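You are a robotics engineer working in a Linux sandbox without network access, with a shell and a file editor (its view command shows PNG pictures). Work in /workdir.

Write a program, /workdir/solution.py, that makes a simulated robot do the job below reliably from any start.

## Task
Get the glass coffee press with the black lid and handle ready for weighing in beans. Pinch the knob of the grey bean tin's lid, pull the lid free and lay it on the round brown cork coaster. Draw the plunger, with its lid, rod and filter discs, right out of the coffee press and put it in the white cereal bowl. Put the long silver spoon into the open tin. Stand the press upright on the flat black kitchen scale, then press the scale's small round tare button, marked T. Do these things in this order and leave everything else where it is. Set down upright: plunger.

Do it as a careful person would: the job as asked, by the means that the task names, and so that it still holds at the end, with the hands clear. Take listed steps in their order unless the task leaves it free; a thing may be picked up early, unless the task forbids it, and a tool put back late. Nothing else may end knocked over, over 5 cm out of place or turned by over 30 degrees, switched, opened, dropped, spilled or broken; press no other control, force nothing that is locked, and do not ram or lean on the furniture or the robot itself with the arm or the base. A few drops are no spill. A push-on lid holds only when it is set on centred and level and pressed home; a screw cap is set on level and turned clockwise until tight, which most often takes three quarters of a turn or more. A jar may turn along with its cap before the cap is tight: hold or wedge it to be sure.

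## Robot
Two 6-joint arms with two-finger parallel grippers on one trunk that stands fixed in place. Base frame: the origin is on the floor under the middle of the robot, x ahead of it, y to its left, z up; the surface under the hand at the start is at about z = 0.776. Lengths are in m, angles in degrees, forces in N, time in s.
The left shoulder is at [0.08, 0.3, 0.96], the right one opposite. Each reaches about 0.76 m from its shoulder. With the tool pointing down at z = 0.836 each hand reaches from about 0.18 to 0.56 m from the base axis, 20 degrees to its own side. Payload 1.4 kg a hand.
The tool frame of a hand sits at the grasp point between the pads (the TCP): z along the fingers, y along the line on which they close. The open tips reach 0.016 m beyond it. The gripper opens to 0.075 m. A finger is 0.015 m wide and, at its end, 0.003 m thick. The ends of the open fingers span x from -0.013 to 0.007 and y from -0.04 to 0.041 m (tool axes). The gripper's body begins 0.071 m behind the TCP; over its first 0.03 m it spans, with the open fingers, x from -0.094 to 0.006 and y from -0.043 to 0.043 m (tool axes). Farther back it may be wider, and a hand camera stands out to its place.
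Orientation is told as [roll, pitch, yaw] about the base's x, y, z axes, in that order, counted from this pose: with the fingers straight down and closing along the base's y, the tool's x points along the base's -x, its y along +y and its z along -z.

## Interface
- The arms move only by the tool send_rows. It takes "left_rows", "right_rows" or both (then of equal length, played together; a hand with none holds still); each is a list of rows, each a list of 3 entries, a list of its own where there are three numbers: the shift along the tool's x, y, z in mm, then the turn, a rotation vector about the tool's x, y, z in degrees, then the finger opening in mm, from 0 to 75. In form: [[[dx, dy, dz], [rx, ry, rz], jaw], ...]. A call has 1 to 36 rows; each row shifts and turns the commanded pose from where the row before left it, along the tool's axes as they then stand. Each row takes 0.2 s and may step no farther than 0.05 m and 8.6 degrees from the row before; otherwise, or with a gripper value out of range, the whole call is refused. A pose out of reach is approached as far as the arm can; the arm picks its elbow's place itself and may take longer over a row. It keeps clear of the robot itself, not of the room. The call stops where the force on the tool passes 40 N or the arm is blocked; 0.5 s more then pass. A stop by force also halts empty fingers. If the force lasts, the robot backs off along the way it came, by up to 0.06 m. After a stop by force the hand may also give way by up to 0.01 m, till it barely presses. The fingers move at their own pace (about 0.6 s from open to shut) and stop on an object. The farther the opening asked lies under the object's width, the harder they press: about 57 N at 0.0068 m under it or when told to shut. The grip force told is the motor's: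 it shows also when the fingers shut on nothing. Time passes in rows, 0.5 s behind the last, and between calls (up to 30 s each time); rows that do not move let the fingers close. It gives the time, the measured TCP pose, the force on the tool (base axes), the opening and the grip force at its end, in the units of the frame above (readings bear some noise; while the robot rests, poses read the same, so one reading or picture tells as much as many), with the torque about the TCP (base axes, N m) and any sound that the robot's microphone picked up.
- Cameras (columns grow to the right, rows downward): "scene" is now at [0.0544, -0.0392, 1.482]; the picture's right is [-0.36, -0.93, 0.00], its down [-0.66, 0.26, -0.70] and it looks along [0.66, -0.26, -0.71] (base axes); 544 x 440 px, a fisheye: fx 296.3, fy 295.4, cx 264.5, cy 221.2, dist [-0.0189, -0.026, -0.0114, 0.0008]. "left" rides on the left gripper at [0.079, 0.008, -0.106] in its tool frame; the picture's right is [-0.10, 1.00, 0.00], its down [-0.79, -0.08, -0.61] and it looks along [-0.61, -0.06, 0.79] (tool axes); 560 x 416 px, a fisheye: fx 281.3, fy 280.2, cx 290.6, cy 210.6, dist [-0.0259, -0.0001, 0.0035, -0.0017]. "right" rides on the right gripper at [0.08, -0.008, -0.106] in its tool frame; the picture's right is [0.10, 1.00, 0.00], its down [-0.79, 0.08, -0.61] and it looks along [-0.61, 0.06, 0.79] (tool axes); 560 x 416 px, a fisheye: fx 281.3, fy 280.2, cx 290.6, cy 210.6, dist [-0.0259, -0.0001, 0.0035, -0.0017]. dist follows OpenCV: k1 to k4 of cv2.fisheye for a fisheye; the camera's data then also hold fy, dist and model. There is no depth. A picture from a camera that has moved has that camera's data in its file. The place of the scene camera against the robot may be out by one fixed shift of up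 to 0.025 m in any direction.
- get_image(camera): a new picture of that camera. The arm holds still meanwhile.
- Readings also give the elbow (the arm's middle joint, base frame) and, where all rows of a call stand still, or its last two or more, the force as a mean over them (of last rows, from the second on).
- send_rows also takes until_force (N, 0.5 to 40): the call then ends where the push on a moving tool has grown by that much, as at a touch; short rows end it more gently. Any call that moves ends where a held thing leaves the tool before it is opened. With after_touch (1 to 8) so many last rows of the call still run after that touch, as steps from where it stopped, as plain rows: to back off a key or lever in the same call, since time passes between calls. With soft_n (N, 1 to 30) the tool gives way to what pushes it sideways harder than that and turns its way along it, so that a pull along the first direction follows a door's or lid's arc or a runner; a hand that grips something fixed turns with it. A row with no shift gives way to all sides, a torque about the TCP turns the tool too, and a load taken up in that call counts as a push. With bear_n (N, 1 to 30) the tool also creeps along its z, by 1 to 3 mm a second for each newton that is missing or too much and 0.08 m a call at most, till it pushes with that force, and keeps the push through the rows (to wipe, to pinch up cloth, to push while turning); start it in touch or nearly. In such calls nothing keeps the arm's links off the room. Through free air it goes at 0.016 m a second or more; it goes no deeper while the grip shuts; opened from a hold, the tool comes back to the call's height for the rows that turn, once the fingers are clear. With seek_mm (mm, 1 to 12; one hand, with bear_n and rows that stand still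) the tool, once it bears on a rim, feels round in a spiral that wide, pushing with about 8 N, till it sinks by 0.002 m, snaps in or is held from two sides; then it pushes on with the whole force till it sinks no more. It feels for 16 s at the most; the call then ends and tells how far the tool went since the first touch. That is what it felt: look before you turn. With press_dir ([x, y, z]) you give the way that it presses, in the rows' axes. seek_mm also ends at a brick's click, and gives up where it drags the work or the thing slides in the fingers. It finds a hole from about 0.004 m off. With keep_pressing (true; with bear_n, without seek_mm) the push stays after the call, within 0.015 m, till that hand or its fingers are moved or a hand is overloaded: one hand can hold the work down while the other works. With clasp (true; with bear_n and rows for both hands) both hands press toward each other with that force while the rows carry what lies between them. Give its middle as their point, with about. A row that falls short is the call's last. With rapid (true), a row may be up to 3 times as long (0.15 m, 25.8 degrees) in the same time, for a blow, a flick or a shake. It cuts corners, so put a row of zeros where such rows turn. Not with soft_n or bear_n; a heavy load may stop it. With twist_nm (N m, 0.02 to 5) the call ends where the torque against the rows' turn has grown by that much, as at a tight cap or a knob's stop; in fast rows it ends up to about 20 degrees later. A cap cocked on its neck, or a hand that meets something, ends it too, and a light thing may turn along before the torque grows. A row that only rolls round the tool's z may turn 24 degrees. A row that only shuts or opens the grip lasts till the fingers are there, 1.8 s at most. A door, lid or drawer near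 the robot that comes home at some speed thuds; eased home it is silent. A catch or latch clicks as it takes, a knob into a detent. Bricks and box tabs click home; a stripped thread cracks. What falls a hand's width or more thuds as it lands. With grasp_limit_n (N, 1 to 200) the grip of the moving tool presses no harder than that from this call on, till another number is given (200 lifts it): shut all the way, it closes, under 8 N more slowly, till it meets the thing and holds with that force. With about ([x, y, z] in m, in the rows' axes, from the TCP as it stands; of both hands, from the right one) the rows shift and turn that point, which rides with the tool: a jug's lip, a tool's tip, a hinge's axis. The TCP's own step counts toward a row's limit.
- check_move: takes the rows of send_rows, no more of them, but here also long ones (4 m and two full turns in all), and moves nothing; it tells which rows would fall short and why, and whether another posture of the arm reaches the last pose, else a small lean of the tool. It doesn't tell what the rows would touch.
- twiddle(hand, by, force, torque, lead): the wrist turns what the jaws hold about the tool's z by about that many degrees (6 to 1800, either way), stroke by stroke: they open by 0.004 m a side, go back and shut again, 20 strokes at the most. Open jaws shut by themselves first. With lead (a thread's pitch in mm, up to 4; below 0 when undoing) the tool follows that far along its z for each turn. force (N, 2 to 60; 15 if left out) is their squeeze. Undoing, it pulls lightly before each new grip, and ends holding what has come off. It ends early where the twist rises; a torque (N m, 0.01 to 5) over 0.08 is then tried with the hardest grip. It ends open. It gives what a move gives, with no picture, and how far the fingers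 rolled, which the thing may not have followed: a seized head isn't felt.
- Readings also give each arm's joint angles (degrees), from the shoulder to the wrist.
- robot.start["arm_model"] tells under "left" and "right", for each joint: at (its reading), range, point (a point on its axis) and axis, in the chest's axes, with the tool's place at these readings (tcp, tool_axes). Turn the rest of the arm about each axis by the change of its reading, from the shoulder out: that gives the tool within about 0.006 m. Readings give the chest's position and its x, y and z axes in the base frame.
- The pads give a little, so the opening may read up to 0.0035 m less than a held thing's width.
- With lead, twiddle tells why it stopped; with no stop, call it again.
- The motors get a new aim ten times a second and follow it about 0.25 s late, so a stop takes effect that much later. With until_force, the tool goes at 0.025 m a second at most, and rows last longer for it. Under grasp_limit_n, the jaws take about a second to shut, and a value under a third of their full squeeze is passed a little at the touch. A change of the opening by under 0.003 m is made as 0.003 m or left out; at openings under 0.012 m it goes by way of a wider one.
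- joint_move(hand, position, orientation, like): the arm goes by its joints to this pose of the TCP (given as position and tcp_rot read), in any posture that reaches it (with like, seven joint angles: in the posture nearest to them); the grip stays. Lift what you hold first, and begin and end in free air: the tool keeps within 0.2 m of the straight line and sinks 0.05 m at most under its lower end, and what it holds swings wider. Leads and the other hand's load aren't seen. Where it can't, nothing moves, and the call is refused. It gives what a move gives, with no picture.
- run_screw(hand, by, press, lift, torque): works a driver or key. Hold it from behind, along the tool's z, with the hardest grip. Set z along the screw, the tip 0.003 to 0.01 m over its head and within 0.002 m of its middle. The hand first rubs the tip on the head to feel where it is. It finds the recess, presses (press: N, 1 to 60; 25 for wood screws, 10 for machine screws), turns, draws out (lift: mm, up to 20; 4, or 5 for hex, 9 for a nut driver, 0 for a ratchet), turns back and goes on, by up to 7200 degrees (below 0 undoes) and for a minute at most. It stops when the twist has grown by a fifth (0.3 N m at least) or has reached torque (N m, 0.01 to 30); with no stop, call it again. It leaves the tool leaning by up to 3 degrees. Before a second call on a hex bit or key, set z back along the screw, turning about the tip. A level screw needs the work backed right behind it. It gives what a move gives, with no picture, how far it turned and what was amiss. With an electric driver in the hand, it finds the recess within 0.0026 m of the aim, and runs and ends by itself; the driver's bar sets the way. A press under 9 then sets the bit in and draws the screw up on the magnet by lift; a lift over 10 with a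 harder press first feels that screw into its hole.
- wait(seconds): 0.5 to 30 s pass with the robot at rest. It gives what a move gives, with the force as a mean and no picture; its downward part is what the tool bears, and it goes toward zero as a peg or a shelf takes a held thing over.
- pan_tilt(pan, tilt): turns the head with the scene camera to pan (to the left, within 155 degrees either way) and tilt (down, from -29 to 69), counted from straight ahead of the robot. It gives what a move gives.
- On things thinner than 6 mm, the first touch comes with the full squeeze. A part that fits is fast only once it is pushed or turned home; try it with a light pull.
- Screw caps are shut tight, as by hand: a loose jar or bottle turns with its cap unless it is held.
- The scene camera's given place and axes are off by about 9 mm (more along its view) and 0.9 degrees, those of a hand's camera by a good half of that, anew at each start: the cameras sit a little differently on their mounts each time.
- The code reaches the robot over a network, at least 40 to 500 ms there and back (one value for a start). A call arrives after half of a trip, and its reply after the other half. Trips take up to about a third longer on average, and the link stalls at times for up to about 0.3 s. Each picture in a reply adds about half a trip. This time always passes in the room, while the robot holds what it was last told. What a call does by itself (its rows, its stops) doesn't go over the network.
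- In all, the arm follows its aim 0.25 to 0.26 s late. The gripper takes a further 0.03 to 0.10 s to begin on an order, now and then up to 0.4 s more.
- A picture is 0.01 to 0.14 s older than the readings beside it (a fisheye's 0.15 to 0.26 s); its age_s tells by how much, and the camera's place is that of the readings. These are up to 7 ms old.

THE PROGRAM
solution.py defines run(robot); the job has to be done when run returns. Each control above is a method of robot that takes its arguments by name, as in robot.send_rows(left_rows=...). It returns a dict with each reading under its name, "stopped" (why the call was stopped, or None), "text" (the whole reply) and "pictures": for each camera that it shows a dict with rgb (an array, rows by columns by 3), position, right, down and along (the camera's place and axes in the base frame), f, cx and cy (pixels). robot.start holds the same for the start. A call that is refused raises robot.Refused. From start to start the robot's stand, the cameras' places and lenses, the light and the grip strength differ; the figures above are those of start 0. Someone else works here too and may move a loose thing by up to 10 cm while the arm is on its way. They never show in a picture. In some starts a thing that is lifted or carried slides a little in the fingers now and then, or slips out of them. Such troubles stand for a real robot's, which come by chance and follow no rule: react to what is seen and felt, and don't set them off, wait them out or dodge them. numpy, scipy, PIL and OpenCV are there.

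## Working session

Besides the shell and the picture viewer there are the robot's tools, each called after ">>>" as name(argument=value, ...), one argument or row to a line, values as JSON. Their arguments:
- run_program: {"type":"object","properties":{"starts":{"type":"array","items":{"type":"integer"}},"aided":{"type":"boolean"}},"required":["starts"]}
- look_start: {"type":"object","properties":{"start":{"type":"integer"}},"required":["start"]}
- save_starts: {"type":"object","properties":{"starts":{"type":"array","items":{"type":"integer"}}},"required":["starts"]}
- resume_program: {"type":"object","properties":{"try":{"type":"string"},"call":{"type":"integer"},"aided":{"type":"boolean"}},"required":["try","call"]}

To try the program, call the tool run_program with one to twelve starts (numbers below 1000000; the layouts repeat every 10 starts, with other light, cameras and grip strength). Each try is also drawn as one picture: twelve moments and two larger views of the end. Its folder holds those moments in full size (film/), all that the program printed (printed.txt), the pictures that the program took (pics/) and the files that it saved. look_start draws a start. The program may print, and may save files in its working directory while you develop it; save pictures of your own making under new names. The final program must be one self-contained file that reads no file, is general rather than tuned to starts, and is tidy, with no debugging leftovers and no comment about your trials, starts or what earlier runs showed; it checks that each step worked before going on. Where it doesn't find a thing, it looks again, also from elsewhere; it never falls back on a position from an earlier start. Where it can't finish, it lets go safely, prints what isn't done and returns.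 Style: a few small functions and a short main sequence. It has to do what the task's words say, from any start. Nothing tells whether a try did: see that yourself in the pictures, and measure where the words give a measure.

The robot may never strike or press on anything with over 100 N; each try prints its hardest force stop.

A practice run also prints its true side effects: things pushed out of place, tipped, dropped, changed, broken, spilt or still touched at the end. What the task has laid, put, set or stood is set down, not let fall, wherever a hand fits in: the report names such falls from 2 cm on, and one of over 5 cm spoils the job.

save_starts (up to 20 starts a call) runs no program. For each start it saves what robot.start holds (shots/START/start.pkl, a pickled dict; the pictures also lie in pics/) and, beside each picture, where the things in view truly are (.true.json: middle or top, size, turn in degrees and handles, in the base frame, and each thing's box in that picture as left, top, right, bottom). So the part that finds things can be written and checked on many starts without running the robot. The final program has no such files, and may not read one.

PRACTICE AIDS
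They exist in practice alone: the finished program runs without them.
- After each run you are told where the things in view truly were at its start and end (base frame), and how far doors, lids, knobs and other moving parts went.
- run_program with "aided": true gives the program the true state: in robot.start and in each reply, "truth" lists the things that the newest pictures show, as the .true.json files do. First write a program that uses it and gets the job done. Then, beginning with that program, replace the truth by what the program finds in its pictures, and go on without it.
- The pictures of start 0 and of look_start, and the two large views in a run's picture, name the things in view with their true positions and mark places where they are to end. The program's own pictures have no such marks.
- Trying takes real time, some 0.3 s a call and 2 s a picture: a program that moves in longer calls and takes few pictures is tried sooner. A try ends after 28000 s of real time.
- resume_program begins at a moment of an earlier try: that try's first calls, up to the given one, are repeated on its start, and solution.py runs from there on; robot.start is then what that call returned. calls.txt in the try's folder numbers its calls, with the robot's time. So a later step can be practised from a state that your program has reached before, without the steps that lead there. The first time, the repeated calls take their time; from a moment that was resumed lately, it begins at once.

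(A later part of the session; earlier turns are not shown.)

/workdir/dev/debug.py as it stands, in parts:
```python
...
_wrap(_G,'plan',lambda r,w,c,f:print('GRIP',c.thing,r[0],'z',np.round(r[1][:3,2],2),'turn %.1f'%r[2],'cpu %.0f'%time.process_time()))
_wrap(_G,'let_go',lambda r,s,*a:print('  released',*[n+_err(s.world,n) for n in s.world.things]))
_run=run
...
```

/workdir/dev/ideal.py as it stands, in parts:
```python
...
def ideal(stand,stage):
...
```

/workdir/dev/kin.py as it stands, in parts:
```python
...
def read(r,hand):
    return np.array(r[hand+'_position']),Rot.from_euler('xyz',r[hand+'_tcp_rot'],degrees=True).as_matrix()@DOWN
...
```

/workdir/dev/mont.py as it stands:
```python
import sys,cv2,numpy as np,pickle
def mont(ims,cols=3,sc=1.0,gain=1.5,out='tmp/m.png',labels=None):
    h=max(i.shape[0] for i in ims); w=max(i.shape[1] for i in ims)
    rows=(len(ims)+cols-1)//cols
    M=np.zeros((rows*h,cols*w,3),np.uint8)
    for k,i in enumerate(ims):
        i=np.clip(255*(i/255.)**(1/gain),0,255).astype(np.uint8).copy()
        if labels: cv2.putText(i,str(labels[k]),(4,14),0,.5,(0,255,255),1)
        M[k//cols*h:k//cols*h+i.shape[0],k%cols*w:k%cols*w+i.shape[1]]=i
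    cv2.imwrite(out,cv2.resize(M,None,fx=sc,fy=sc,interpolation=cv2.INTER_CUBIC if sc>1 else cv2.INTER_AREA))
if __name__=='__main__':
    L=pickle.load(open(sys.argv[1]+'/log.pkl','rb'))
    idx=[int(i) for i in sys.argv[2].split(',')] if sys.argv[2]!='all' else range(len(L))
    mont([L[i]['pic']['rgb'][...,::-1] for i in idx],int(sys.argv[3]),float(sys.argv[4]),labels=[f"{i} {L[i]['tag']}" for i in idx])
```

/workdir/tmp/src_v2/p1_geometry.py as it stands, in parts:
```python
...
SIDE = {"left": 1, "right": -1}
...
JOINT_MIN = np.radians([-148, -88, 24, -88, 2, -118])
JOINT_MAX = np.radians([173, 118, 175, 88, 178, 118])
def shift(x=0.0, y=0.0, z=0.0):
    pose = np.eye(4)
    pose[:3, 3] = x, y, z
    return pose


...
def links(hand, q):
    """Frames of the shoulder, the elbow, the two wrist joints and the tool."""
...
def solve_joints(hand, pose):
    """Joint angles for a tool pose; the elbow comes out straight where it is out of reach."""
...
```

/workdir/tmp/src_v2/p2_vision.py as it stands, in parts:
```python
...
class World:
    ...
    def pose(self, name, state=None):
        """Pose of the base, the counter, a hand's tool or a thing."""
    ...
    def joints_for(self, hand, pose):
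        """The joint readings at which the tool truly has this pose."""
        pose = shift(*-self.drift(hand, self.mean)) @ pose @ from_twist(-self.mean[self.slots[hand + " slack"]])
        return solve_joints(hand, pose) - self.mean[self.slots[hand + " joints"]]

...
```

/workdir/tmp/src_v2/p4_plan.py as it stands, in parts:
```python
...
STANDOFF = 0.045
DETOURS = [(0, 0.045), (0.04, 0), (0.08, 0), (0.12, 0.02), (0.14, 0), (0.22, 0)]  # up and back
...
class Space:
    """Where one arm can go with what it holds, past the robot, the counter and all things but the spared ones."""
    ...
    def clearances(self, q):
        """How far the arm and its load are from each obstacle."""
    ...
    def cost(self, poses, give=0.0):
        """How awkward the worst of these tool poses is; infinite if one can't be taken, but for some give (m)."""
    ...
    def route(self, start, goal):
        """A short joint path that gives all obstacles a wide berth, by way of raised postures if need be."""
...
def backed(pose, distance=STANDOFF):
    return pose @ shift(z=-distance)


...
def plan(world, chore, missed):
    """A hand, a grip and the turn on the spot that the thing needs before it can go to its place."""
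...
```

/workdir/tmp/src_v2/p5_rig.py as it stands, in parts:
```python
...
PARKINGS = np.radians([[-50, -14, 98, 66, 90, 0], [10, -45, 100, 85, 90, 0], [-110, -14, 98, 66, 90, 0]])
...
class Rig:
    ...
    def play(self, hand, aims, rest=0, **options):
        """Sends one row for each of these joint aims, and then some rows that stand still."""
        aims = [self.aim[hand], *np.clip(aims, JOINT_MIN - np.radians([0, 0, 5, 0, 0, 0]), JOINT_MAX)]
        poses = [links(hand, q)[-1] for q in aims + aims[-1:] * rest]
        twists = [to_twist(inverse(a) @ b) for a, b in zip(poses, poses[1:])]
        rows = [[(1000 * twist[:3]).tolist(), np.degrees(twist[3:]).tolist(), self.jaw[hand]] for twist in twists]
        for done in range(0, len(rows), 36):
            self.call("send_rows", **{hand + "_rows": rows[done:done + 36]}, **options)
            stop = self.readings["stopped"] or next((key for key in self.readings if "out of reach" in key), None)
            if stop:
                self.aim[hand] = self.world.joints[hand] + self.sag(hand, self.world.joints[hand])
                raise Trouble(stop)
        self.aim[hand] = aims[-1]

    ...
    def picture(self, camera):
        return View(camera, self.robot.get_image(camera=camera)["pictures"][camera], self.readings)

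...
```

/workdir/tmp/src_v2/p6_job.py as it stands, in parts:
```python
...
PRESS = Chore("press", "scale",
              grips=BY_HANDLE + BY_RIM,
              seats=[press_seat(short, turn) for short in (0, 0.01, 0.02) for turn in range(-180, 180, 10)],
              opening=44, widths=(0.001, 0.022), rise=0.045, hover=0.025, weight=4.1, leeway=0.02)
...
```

```bash
cd /workdir && cat dev/mp.py; for s in 405 407 409; do echo "== $s"; ls runs/053_start$s/pics | grep png | tr '\n' ' ' | sed 's/.png//g'; echo; done; sed -n 95,192p runs/053_start405/calls.txt | tr '\n' ';' | sed 's/send_rows/S/g; s/get_image/IMG/g'
```

```text
import sys,glob,cv2
sys.path.insert(0,'/workdir/dev')
from mont import mont
d=sys.argv[1]; ids=sys.argv[2].split(',')
fs=[glob.glob(f'{d}/pics/{i}_*.png')[0] for i in ids]
mont([cv2.imread(f) for f in fs],int(sys.argv[3]),float(sys.argv[4]),labels=ids)
== 405
000_left 000_right 000_scene 010_scene 015_left 018_left 027_left 030_left 031_scene 043_left 048_scene 050_scene 055_right 057_right 067_right 070_right 071_scene 079_right 083_right 091_right 096_scene 098_scene 100_left 103_left 105_left 108_left 115_left 118_left 128_left 131_left 132_scene 144_left 149_scene 151_left 153_left 156_left 158_left 163_scene 169_scene 175_scene 181_scene 187_scene 193_scene 199_scene 205_scene 211_scene 217_scene 
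== 407
000_left 000_right 000_scene 010_scene 015_left 018_left 028_left 031_left 032_scene 044_left 049_scene 051_scene 056_right 058_right 068_right 071_right 072_scene 080_right 084_right 092_right 097_scene 099_scene 101_left 104_left 106_left 109_left 116_left 119_left 123_scene 125_left 127_left 130_left 132_left 139_left 141_left 151_left 154_left 155_scene 167_left 171_scene 173_left 175_left 177_left 180_left 184_scene 188_right 190_right 198_right 200_right 201_scene 212_right 217_scene 219_scene 223_right 225_right 231_right 
== 409
000_left 000_right 000_scene 010_scene 015_right 018_right 027_right 030_right 031_scene 043_right 048_scene 050_scene 055_right 057_right 067_right 070_right 071_scene 080_right 088_right 093_scene 095_scene 097_right 100_right 102_right 105_right 112_left 115_left 119_scene 121_right 124_right 126_right 128_right 135_left 138_left 140_left 142_left 149_right 152_right 157_right 159_right 164_left 166_left 171_left 173_left 180_right 182_right 192_right 194_right 195_scene 205_right 210_scene 212_right 214_right 216_right 218_right 223_scene 225_right 227_right 234_right 237_right 238_scene 248_right 253_scene 255_right 257_right 264_right 267_right 268_scene 279_right 283_scene 285_scene 289_right 291_right 297_right 
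95 196.7 s S;96 197.8 s S;97 199.0 s S;98 201.9 s S;99 203.4 s S;100 204.6 s S;101 207.1 s S;102 208.6 s S;103 208.8 s IMG;104 216.2 s S;105 216.4 s IMG;106 216.9 s IMG;107 218.7 s S;108 223.1 s S;109 224.2 s S;110 225.9 s S;111 227.0 s S;112 228.2 s S;113 229.9 s S;114 231.4 s S;115 233.2 s S;116 235.9 s S;117 236.1 s IMG;118 239.7 s S;119 241.5 s joint_move;120 242.7 s pan_tilt;121 243.0 s IMG;122 247.8 s S;123 248.0 s IMG;124 252.6 s S;125 252.9 s IMG;126 257.4 s S;127 257.6 s IMG;128 262.4 s S;129 262.6 s IMG;130 270.0 s S;131 271.7 s joint_move;132 272.9 s pan_tilt;133 273.2 s IMG;134 274.9 s S;135 276.6 s joint_move;136 280.2 s S;137 281.9 s joint_move;138 283.2 s pan_tilt;139 283.4 s IMG;140 285.1 s S;141 286.9 s joint_move;142 290.6 s S;143 292.4 s joint_move;144 293.6 s pan_tilt;145 293.8 s IMG;146 295.6 s S;147 297.3 s joint_move;148 301.1 s S;149 302.9 s joint_move;150 304.1 s pan_tilt;151 304.4 s IMG;152 306.1 s S;153 307.9 s joint_move;154 311.7 s S;155 313.4 s joint_move;156 314.6 s pan_tilt;157 314.9 s IMG;158 316.7 s S;159 318.4 s joint_move;160 322.4 s S;161 324.1 s joint_move;162 325.4 s pan_tilt;163 325.6 s IMG;164 327.4 s S;165 329.1 s joint_move;166 332.9 s S;167 334.7 s joint_move;168 335.9 s pan_tilt;169 336.2 s IMG;170 337.9 s S;171 339.7 s joint_move;172 343.6 s S;173 345.4 s joint_move;174 346.6 s pan_tilt;175 346.8 s IMG;176 348.5 s S;177 350.3 s joint_move;178 354.1 s S;179 355.9 s joint_move;180 357.1 s pan_tilt;181 357.4 s IMG;182 359.1 s S;183 360.8 s joint_move;184 364.6 s S;185 366.4 s joint_move;186 367.6 s pan_tilt;187 367.8 s IMG;188 369.5 s S;189 371.3 s joint_move;190 375.0 s S;191 376.7 s joint_move;
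```

View /workdir/runs/053_start405/film.png

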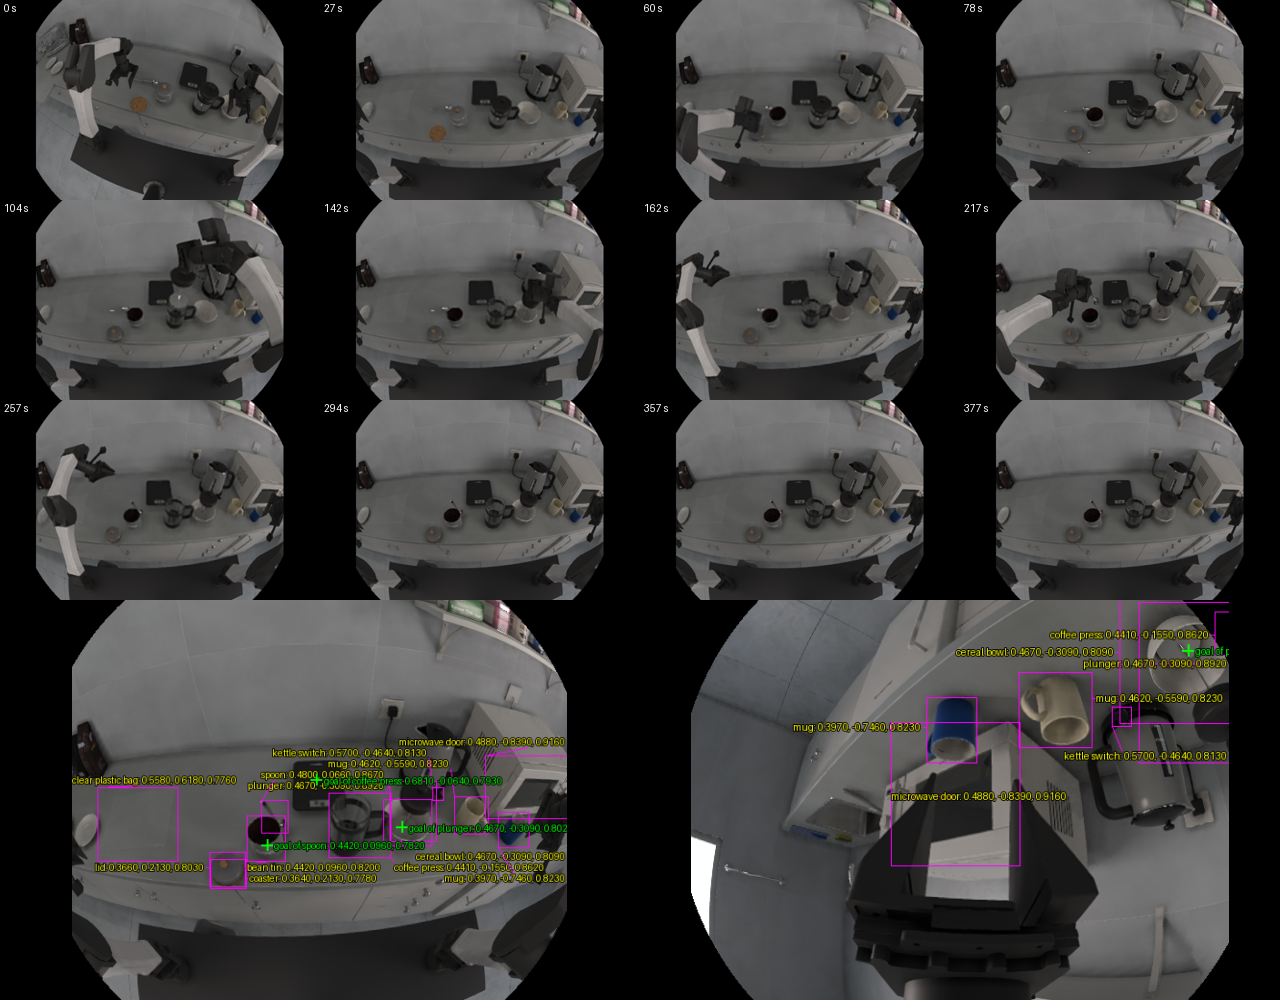

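```bash
cd /workdir && python3 - <<'E'
import sys,glob,cv2
sys.path.insert(0,'dev')
from mont import mont
L=[(405,'128'),(405,'131'),(405,'144'),(405,'158'),(407,'151'),(407,'154'),(407,'167'),(407,'180'),(409,'080'),(409,'088'),(409,'289'),(409,'285')]
mont([cv2.imread(glob.glob(f'runs/053_start{s}/pics/{i}_*.png')[0]) for s,i in L],4,0.85,labels=[f'{s} {i}' for s,i in L])
E
```

```text
(no output)
```

View /workdir/tmp/m.png

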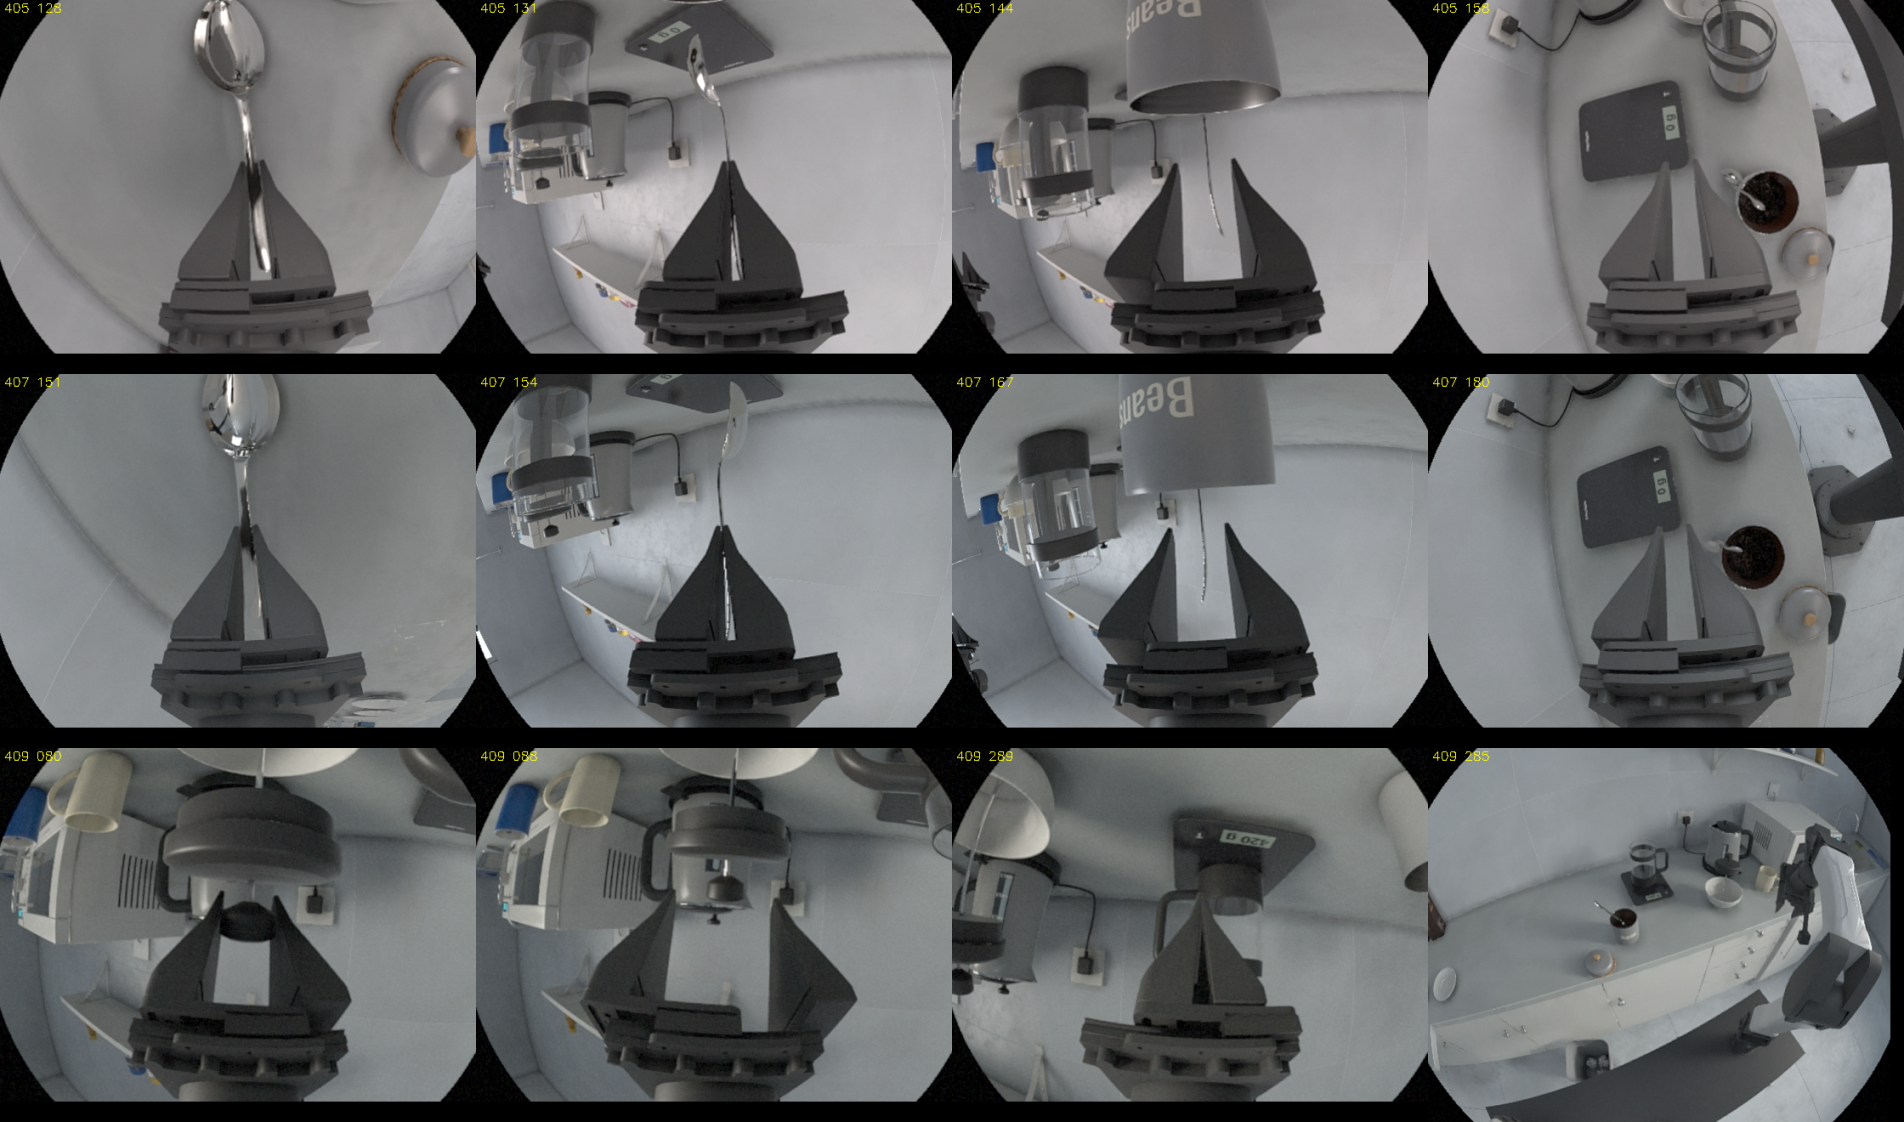

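```bash
cd /workdir && cat dev/ideal.py; cat dev/tr3.py; OMP_NUM_THREADS=1 python3 dev/tr3.py "0[345]*" | tr '|' '\n' | awk '{print $1,$3,$5,$9}' | column -c 200
```

```text
from lib import *
REL=dict(coaster=(-0.120,-0.085),spoon=(-0.130,0.080),press=(0.22,0.0),bowl=(0.40,0.031),scale=(0.15,0.221),tin=(0,0))
STANDS={'n0':(0.44,0.135,-94),'n1':(0.505,0.067,-95),'f1':(0.584,-0.191,-95),'f4':(0.594,-0.144,-90),'f6':(0.578,-0.165,-91),'f9':(0.57,-0.2,-97),'s7':(0.539,-0.299,-133),'s3':(0.49,0.28,-51),'s2':(0.25,0.6,-4)}
ST=pickle.load(open('shots/0/start.pkl','rb'))
def ideal(stand,stage):
    x,y,yaw=STANDS[stand] if isinstance(stand,str) else stand
    w=World(ST); F=shift(x,y)@spin(2,np.radians(yaw))
    for n,(a,b) in REL.items(): w.put(n,'counter',F@shift(a,b),SEATED)
    for n,(h,s) in NESTS.items(): w.put(n,h,s,SEATED)
    for n in ('lid','plunger')[:stage]: w.put(n,*PLACES[n],SEATED)
    if stage>2: w.put('spoon','tin',leaning_spoon(0),SEATED)
    if stage>3: w.put('press',*PLACES['press'],SEATED)
    return w
if __name__=='__main__':
    for s in (0,27,103):
        st,T=shot(s); t=T['bean tin']; w=ideal((*t['centre'][:2],t['yaw']),0); print(t['centre'],t['yaw'])
        for n in REL:
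            if TRUE[n] in T: print('  ',n,np.round(w.pose(n)[:2,3]-T[TRUE[n]]['centre'][:2],3),end='')
        print()
    for k in STANDS:
        o=[]
        for i,c in enumerate((LID,PLUNGER,SPOON,PRESS)):
            t0=time.time()
            try: h,g,turn=plan(ideal(k,i),c,[]); o.append('%s %s z%s turn %.1f (%.1fs)'%(c.thing,h,np.round(g[:3,2],2),turn,time.time()-t0))
            except Trouble as e: o.append('%s FAIL (%.1fs)'%(c.thing,time.time()-t0))
        print(k,' | '.join(o))
from lib import *
for run in sorted(sum((glob.glob('runs/'+p) for p in sys.argv[1:]),[])):
    T=pickle.load(open(run+'/log.pkl','rb'))[-1][3]
    def d(a,b): return '%d,%d,%d'%tuple(np.round((np.array(T[a]['centre'])-T[b]['centre'])*1000)) if a in T and b in T else '?'
    print(run[5:],'plunger',d('plunger','cereal bowl'),'t',T['plunger']['tilt'],'lid',d('lid','coaster'),'spoon',d('spoon','bean tin'),end=' | ')bash: column: command not found
Traceback (most recent call last):
  File "/workdir/dev/tr3.py", line 3, in <module>
    T=pickle.load(open(run+'/log.pkl','rb'))[-1][3]
                  ~~~~^^^^^^^^^^^^^^^^^^^^^
FileNotFoundError: [Errno 2] No such file or directory: 'runs/032_start11/log.pkl'
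```

```bash
cd /workdir && cat > dev/v6.py <<'E'
from lib import *
import re
for f in sorted(glob.glob('runs/0[2345]*/log.pkl')):
    if int(f[5:8])<26: continue
    T=pickle.load(open(f,'rb'))[-1][3]
    txt=open(f[:-7]+'out.txt').read()
    d=lambda a,b:(np.array(T[a]['centre'])-T[b]['centre'])*1000
    s=d('spoon','bean tin'); p=d('plunger','cereal bowl')
    seg=txt[txt.rfind('GRIP spoon'):]; seg=seg[:seg.find('released')]
    ws=[float(x)*1000 for x in re.findall(r'\. (?:bear|move|reach) .* w ([\d.]+)',seg) if float(x)<.012]
    print(f[5:-8].replace('_start',':'),'p%.0f t%d'%(np.hypot(*p[:2]),T['plunger']['tilt']),'s%.0f,%.0f t%d'%(np.hypot(*s[:2]),s[2],T['spoon']['tilt']),'w%.0f>%.0f'%(ws[0],ws[-1]) if ws else '',end=' | ')
print(T['spoon'],T['bean tin'])
E
OMP_NUM_THREADS=1 python3 dev/v6.py
```

```text
026:103 p182 t0 s153,-36 t0  | 026:12 p2 t2 s28,31 t48 w8>8 | 026:16 p121 t87 s153,-36 t0  | 026:54 p1 t1 s30,31 t49 w2>2 | 026:66 p1 t1 s30,32 t52 w2>2 | 026:84 p2 t2 s31,33 t51 w2>2 | 026:94 p3 t3 s31,32 t48 w2>2 | 026:95 p0 t1 s64,-35 t17 w2>2 | 027:16 p1 t1 s29,31 t48 w8>8 | 027:30 p1 t2 s30,32 t48 w8>8 | 027:66 p1 t1 s30,32 t48 w2>2 | 027:95 p1 t1 s29,31 t48 w2>2 | 028:200 p1 t1 s27,32 t47 w8>8 | 028:201 p2 t2 s29,32 t48 w7>7 | 028:202 p2 t3 s30,32 t49 w8>8 | 028:203 p1 t1 s28,31 t47 w8>8 | 028:204 p1 t2 s28,31 t47 w9>8 | 028:205 p1 t1 s27,31 t48 w8>8 | 028:206 p1 t1 s32,33 t53 w8>8 | 028:207 p1 t1 s30,32 t48 w9>8 | 028:208 p0 t1 s27,32 t68 w8>8 | 028:209 p2 t2 s30,32 t49 w8>8 | 028:210 p1 t1 s30,32 t49 w2>2 | 028:211 p1 t1 s30,33 t48 w7>7 | 030:206 p0 t0 s28,31 t48 w8>8 | 030:212 p1 t1 s30,33 t49 w8>8 | 030:213 p1 t1 s29,31 t48 w8>8 | 030:214 p1 t1 s30,31 t48 w8>8 | 030:215 p1 t1 s29,32 t47 w2>2 | 030:216 p0 t1 s29,32 t48 w8>8 | 030:217 p1 t2 s28,30 t48 w8>8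 | 030:218 p1 t1 s29,31 t48 w8>8 | 030:219 p1 t1 s28,31 t48 w9>9 | 030:220 p1 t1 s31,33 t49 w8>8 | 030:221 p1 t1 s30,32 t48 w8>8 | 030:84 p2 t2 s158,-36 t14  | 031:11 p0 t1 s155,-36 t14  | 031:215 p1 t1 s29,32 t48 w2>2 | 031:222 p0 t0 s31,33 t49 w8>8 | 031:34 p1 t1 s30,31 t49 w2>2 | 031:45 p1 t1 s28,31 t47 w2>2 | 031:5 p1 t1 s29,31 t48 w2>2 | 031:84 p1 t1 s28,31 t48 w2>2 | 031:9 p2 t2 s106,-36 t14  | 033:11 p2 t3 s31,32 t49 w2>2 | 033:223 p4 t3 s34,34 t53 w8>8 | 033:224 p1 t1 s30,32 t49 w8>8 | 033:54 p1 t2 s30,31 t49 w2>2 | 033:66 p0 t1 s33,33 t50 w2>2 | 033:9 p1 t1 s28,30 t48 w2>2 | 033:94 p1 t2 s30,32 t48 w2>2 | 033:95 p1 t2 s28,31 t48 w2>2 | 035:225 p1 t1 s35,35 t55 w8>8 | 035:226 p1 t1 s29,32 t48 w8>8 | 035:227 p0 t0 s28,31 t48 w8>8 | 035:228 p0 t0 s27,29 t50 w8>9 | 035:94 p4 t3 s31,32 t48 w2>2 | 035:95 p1 t1 s31,34 t50 w2>2 | 036:103 p182 t0 s153,-36 t0  | 036:223 p1 t1 s29,31 t48 w7>7 | 037:226 p2 t2 s29,31 t48 w9>8 | 037:227 p12 t12 s159,-36 t177 w9>2 | 037:95 p1 t1 s161,-36 t14  | 040:11 p1 t1 s31,33 t49 w2>2 | 040:226 p1 t1 s27,30 t48 w8>8 | 040:227 p1 t1 s28,30 t48 w8>8 | 040:229 p1 t1 s28,31 t48 w9>9 | 040:230 p1 t2 s32,34 t51 w2>2 | 040:95 p1 t1 s27,30 t51 w3>2 | 041:231 p0 t0 s30,32 t49 w2>2 | 041:232 p1 t1 s28,31 t48 w8>8 | 041:233 p0 t1 s28,30 t48 w8>8 | 041:234 p1 t1 s27,31 t48 w9>8 | 041:235 p1 t1 s38,49 t106 w8>2 | 041:236 p1 t2 s28,32 t48 w8>8 | 043:103 p182 t0 s154,-36 t0  | 043:306 p2 t2 s29,31 t48 w2>2 | 049:103 p4 t5 s29,34 t82 w8>2 | 049:1083 p1 t1 s29,30 t55 w7>2 | 049:27 p2 t2 s30,32 t51 w2>2 | 049:307 p1 t1 s28,30 t48 w2>2 | 050:1025 p2 t1 s29,31 t48 w2>2 | 050:1034 p1 t2 s28,31 t49 w2>2 | 050:1059 p2 t2 s29,31 t48 w2>2 | 050:1081 p3 t2 s27,31 t48 w2>2 | 051:1007 p3 t3 s28,30 t48 w2>2 | 051:103 p2 t3 s28,31 t48 w8>8 | 051:1055 p2 t1 s27,30 t49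 w2>2 | 051:1076 p2 t2 s29,32 t48 w2>2 | 051:1091 p1005 t100 s31,32 t48 w2>2 | 051:306 p1 t1 s31,32 t49 w2>2 | 052:1055 p2 t2 s31,33 t48 w2>2 | 052:1065 p1 t1 s30,31 t48 w2>2 | 052:1085 p0 t1 s30,31 t49 w2>2 | 052:1091 p1 t1 s31,32 t49 w2>2 | {'name': 'spoon', 'centre': [0.585, -0.159, 0.86], 'size': [0.189, 0.039, 0.018], 'yaw': -116.0, 'tilt': 49, 'foot_top_z': [0.783, 0.937], 'handles': [[0.593, -0.143, 0.88]]} {'name': 'bean tin', 'centre': [0.583, -0.19, 0.828], 'size': [0.091, 0.091, 0.09], 'yaw': -94.0, 'tilt': 0, 'foot_top_z': [0.783, 0.873]}
```

```bash
cd /workdir && cat > dev/v7.py <<'E'
import sys; sys.path.insert(0,'dev')
from ideal import *
def tryroute(w,verbose=False):
    h,g,turn=plan(w,PRESS,[])
    sp=Space(w,h,44); tool=w.pose('press')@g
    costs=[sp.cost([backed(tool,d)]) for d in (0.13,0.1,0.075,0.045)]
    far=[d for d,c in zip((0.13,0.1,0.075),costs) if c<3]
    q=None; res='ok'
    for d in (*far[:1],STANDOFF):
        goal=np.clip(w.joints_for(h,backed(tool,d)),JOINT_MIN,JOINT_MAX)
        if q is None: q=np.r_[goal[0],PARKINGS[0][1:]]
        try: sp.route(q,goal)
        except Trouble: res='FAIL at %.3f'%d
        if verbose: print(d,np.round(np.degrees(goal)),np.round(sp.clearances(goal).min(),3),sp.clearances(goal).argmin(), np.round(sp.cylinders[sp.clearances(goal).argmin()],2))
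        q=goal
    return h,np.round(g[:3,2],2),np.round(costs,1),res
if __name__=='__main__':
    rng=np.random.default_rng(0)
    for i in range(8):
        w=ideal((0.446+rng.normal()*.006,0.091+rng.normal()*.006,-91),3)
        for h in SIDE: w.mean[w.slots[h+' joints']]=rng.normal(size=6)*np.radians([0.5,0.8,1.5,3,2.5,3.5])*(i>0)
        print(tryroute(w,True))
E
OMP_NUM_THREADS=1 python3 dev/v7.py
```

```text
0.045 [ 22.   5. 167. -65. 112.   7.] 0.021 33 [ 0.44 -0.2   0.02  0.91  0.92]
('right', array([ 0.  ,  0.96, -0.28]), array([inf, inf, inf, 1.4]), 'FAIL at 0.045')
0.1 [ 78.  60.  55.  23. 160.  45.] 0.011 3 [ 0.06 -0.22  0.1   0.    0.88]
0.045 [ 73.  64.  53.  11. 156.  35.] 0.021 33 [ 0.43 -0.2   0.02  0.91  0.92]
('left', array([ 0.  ,  0.96, -0.28]), array([inf, 1.3, 0.9, 0.9]), 'ok')
0.1 [ 76.  57.  63.  17. 158.  44.] 0.016 3 [ 0.06 -0.22  0.1   0.    0.88]
0.045 [ 71.  61.  60.   7. 154.  35.] 0.021 33 [ 0.44 -0.19  0.02  0.91  0.92]
('left', array([ 0.  ,  0.96, -0.28]), array([inf, 1.1, 0.8, 0.8]), 'ok')
0.075 [ 30.  -6. 170. -56. 123.   8.] 0.007 15 [ 0.06 -0.3   0.06  0.    1.  ]
0.045 [ 26.   4. 165. -62. 119.   7.] 0.021 33 [ 0.45 -0.19  0.02  0.91  0.92]
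('right', array([ 0.  ,  0.96, -0.28]), array([inf, inf, 2.3, 1.2]), 'ok')
0.1 [ 73.  54.  70.  12. 151.  41.] 0.021 3 [ 0.06 -0.22  0.1   0.    0.88]
0.045 [ 68.  59.  65.   6. 147.  33.] 0.021 33 [ 0.44 -0.19  0.02  0.91  0.92]
('left', array([ 0.  ,  0.96, -0.28]), array([inf, 0.8, 0.6, 0.7]), 'ok')
0.045 [ 23.   9. 166. -68. 114.  11.] 0.021 33 [ 0.44 -0.19  0.02  0.91  0.92]
('right', array([ 0.  ,  0.96, -0.28]), array([inf, inf, inf, 1.3]), 'FAIL at 0.045')
0.1 [ 77.  58.  59.  20. 160.  44.] 0.011 3 [ 0.06 -0.22  0.1   0.    0.88]
0.045 [ 72.  61.  57.   8. 156.  34.] 0.021 33 [ 0.43 -0.19  0.02  0.91  0.92]
('left', array([ 0.  ,  0.96, -0.28]), array([inf, 1.3, 0.9, 0.9]), 'ok')
0.1 [ 74.  58.  60.  19. 155.  47.] 0.011 3 [ 0.06 -0.22  0.1   0.    0.88]
0.045 [ 69.  63.  56.  12. 151.  39.] 0.021 33 [ 0.43 -0.2   0.02  0.91  0.92]
('left', array([ 0.  ,  0.96, -0.28]), array([inf, 1.1, 0.7, 0.8]), 'ok')
```

```bash
cd /workdir && cat > dev/v8.py <<'E'
import sys; sys.path.insert(0,'dev')
from ideal import *
w=ideal((0.446,0.09,-91),3)
h,g,turn=plan(w,PRESS,[]); sp=Space(w,h,44); tool=w.pose('press')@g
goal=np.clip(w.joints_for(h,backed(tool)),JOINT_MIN,JOINT_MAX); start=np.r_[goal[0],PARKINGS[0][1:]]
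def detours(q):
    pose = links(h, q)[-1]
    raised = [shift(z=up) @ backed(pose, back) for up, back in DETOURS]
    leaning = [q - np.radians([0, angle, 0, 0, 0, 0]) for angle in (8, 16, 30)]
    return [q, *np.clip([solve_joints(h, pose) for pose in raised] + leaning, JOINT_MIN, JOINT_MAX)]
def leg(a,b):
    c=np.array([sp.clearances(q) for q in np.linspace(a,b,30)]); i,k=np.unravel_index(c.argmin(),c.shape)
    return '%.0f at %d %s'%(c.min()*1000,i,np.round(sp.cylinders[k],2))
print(h,links(h,start)[-1][:3,3],links(h,goal)[-1][:3,3])
for b in detours(goal): print(np.round(np.degrees(b)),np.round(links(h,b)[-1][:3,3],2),'| start>b',leg(start,b),'| b>goal',leg(b,goal))
E
OMP_NUM_THREADS=1 python3 dev/v8.py
```

```text
right [ 0.31595223 -0.19786647  1.07122959] [ 0.39913963 -0.22623034  0.87885241]
[ 22.   5. 167. -65. 112.   7.] [ 0.4  -0.23  0.88] | start>b -19 at 14 [ 0.44 -0.13  0.05  0.82  0.95] | b>goal 21 at 0 [ 0.44 -0.2   0.02  0.91  0.92]
[ 28. -12. 174. -55. 117.   9.] [ 0.36 -0.23  0.89] | start>b -16 at 29 [ 0.06 -0.3   0.06  0.    1.  ] | b>goal -16 at 0 [ 0.06 -0.3   0.06  0.    1.  ]
[ 22. -11. 164. -45. 112.   7.] [ 0.4  -0.23  0.92] | start>b -6 at 24 [ 0.44 -0.2   0.02  0.91  0.92] | b>goal 4 at 0 [ 0.44 -0.2   0.02  0.91  0.92]
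[ 22. -21. 158. -29. 112.   7.] [ 0.4  -0.23  0.96] | start>b 16 at 23 [ 0.44 -0.13  0.05  0.82  0.95] | b>goal -2 at 12 [ 0.44 -0.2   0.02  0.91  0.92]
[ 24. -34. 152. -11. 114.   7.] [ 0.38 -0.23  1.  ] | start>b 58 at 26 [ 0.44 -0.13  0.05  0.82  0.95] | b>goal -3 at 17 [ 0.44 -0.2   0.02  0.91  0.92]
[ 22. -29. 147. -11. 112.   7.] [ 0.4  -0.23  1.02] | start>b 60 at 29 [ 0.47 -0.31  0.05  0.94  0.96] | b>goal -5 at 21 [ 0.44 -0.2   0.02  0.91  0.92]
[ 22. -31. 130.   9. 112.   7.] [ 0.4  -0.23  1.1 ] | start>b 75 at 29 [ 0.06 -0.3   0.06  0.    1.  ] | b>goal -6 at 22 [ 0.44 -0.2   0.02  0.91  0.92]
[ 22.  -3. 167. -65. 112.   7.] [ 0.41 -0.22  0.92] | start>b -15 at 18 [ 0.44 -0.13  0.05  0.82  0.95] | b>goal -5 at 0 [ 0.44 -0.2   0.02  0.91  0.92]
[ 22. -11. 167. -65. 112.   7.] [ 0.41 -0.22  0.97] | start>b 12 at 23 [ 0.44 -0.13  0.05  0.82  0.95] | b>goal -5 at 15 [ 0.44 -0.2   0.02  0.91  0.92]
[ 22. -25. 167. -65. 112.   7.] [ 0.4  -0.23  1.05] | start>b 11 at 29 [ 0.06 -0.3   0.06  0.    1.  ] | b>goal -4 at 21 [ 0.44 -0.2   0.02  0.91  0.92]
```

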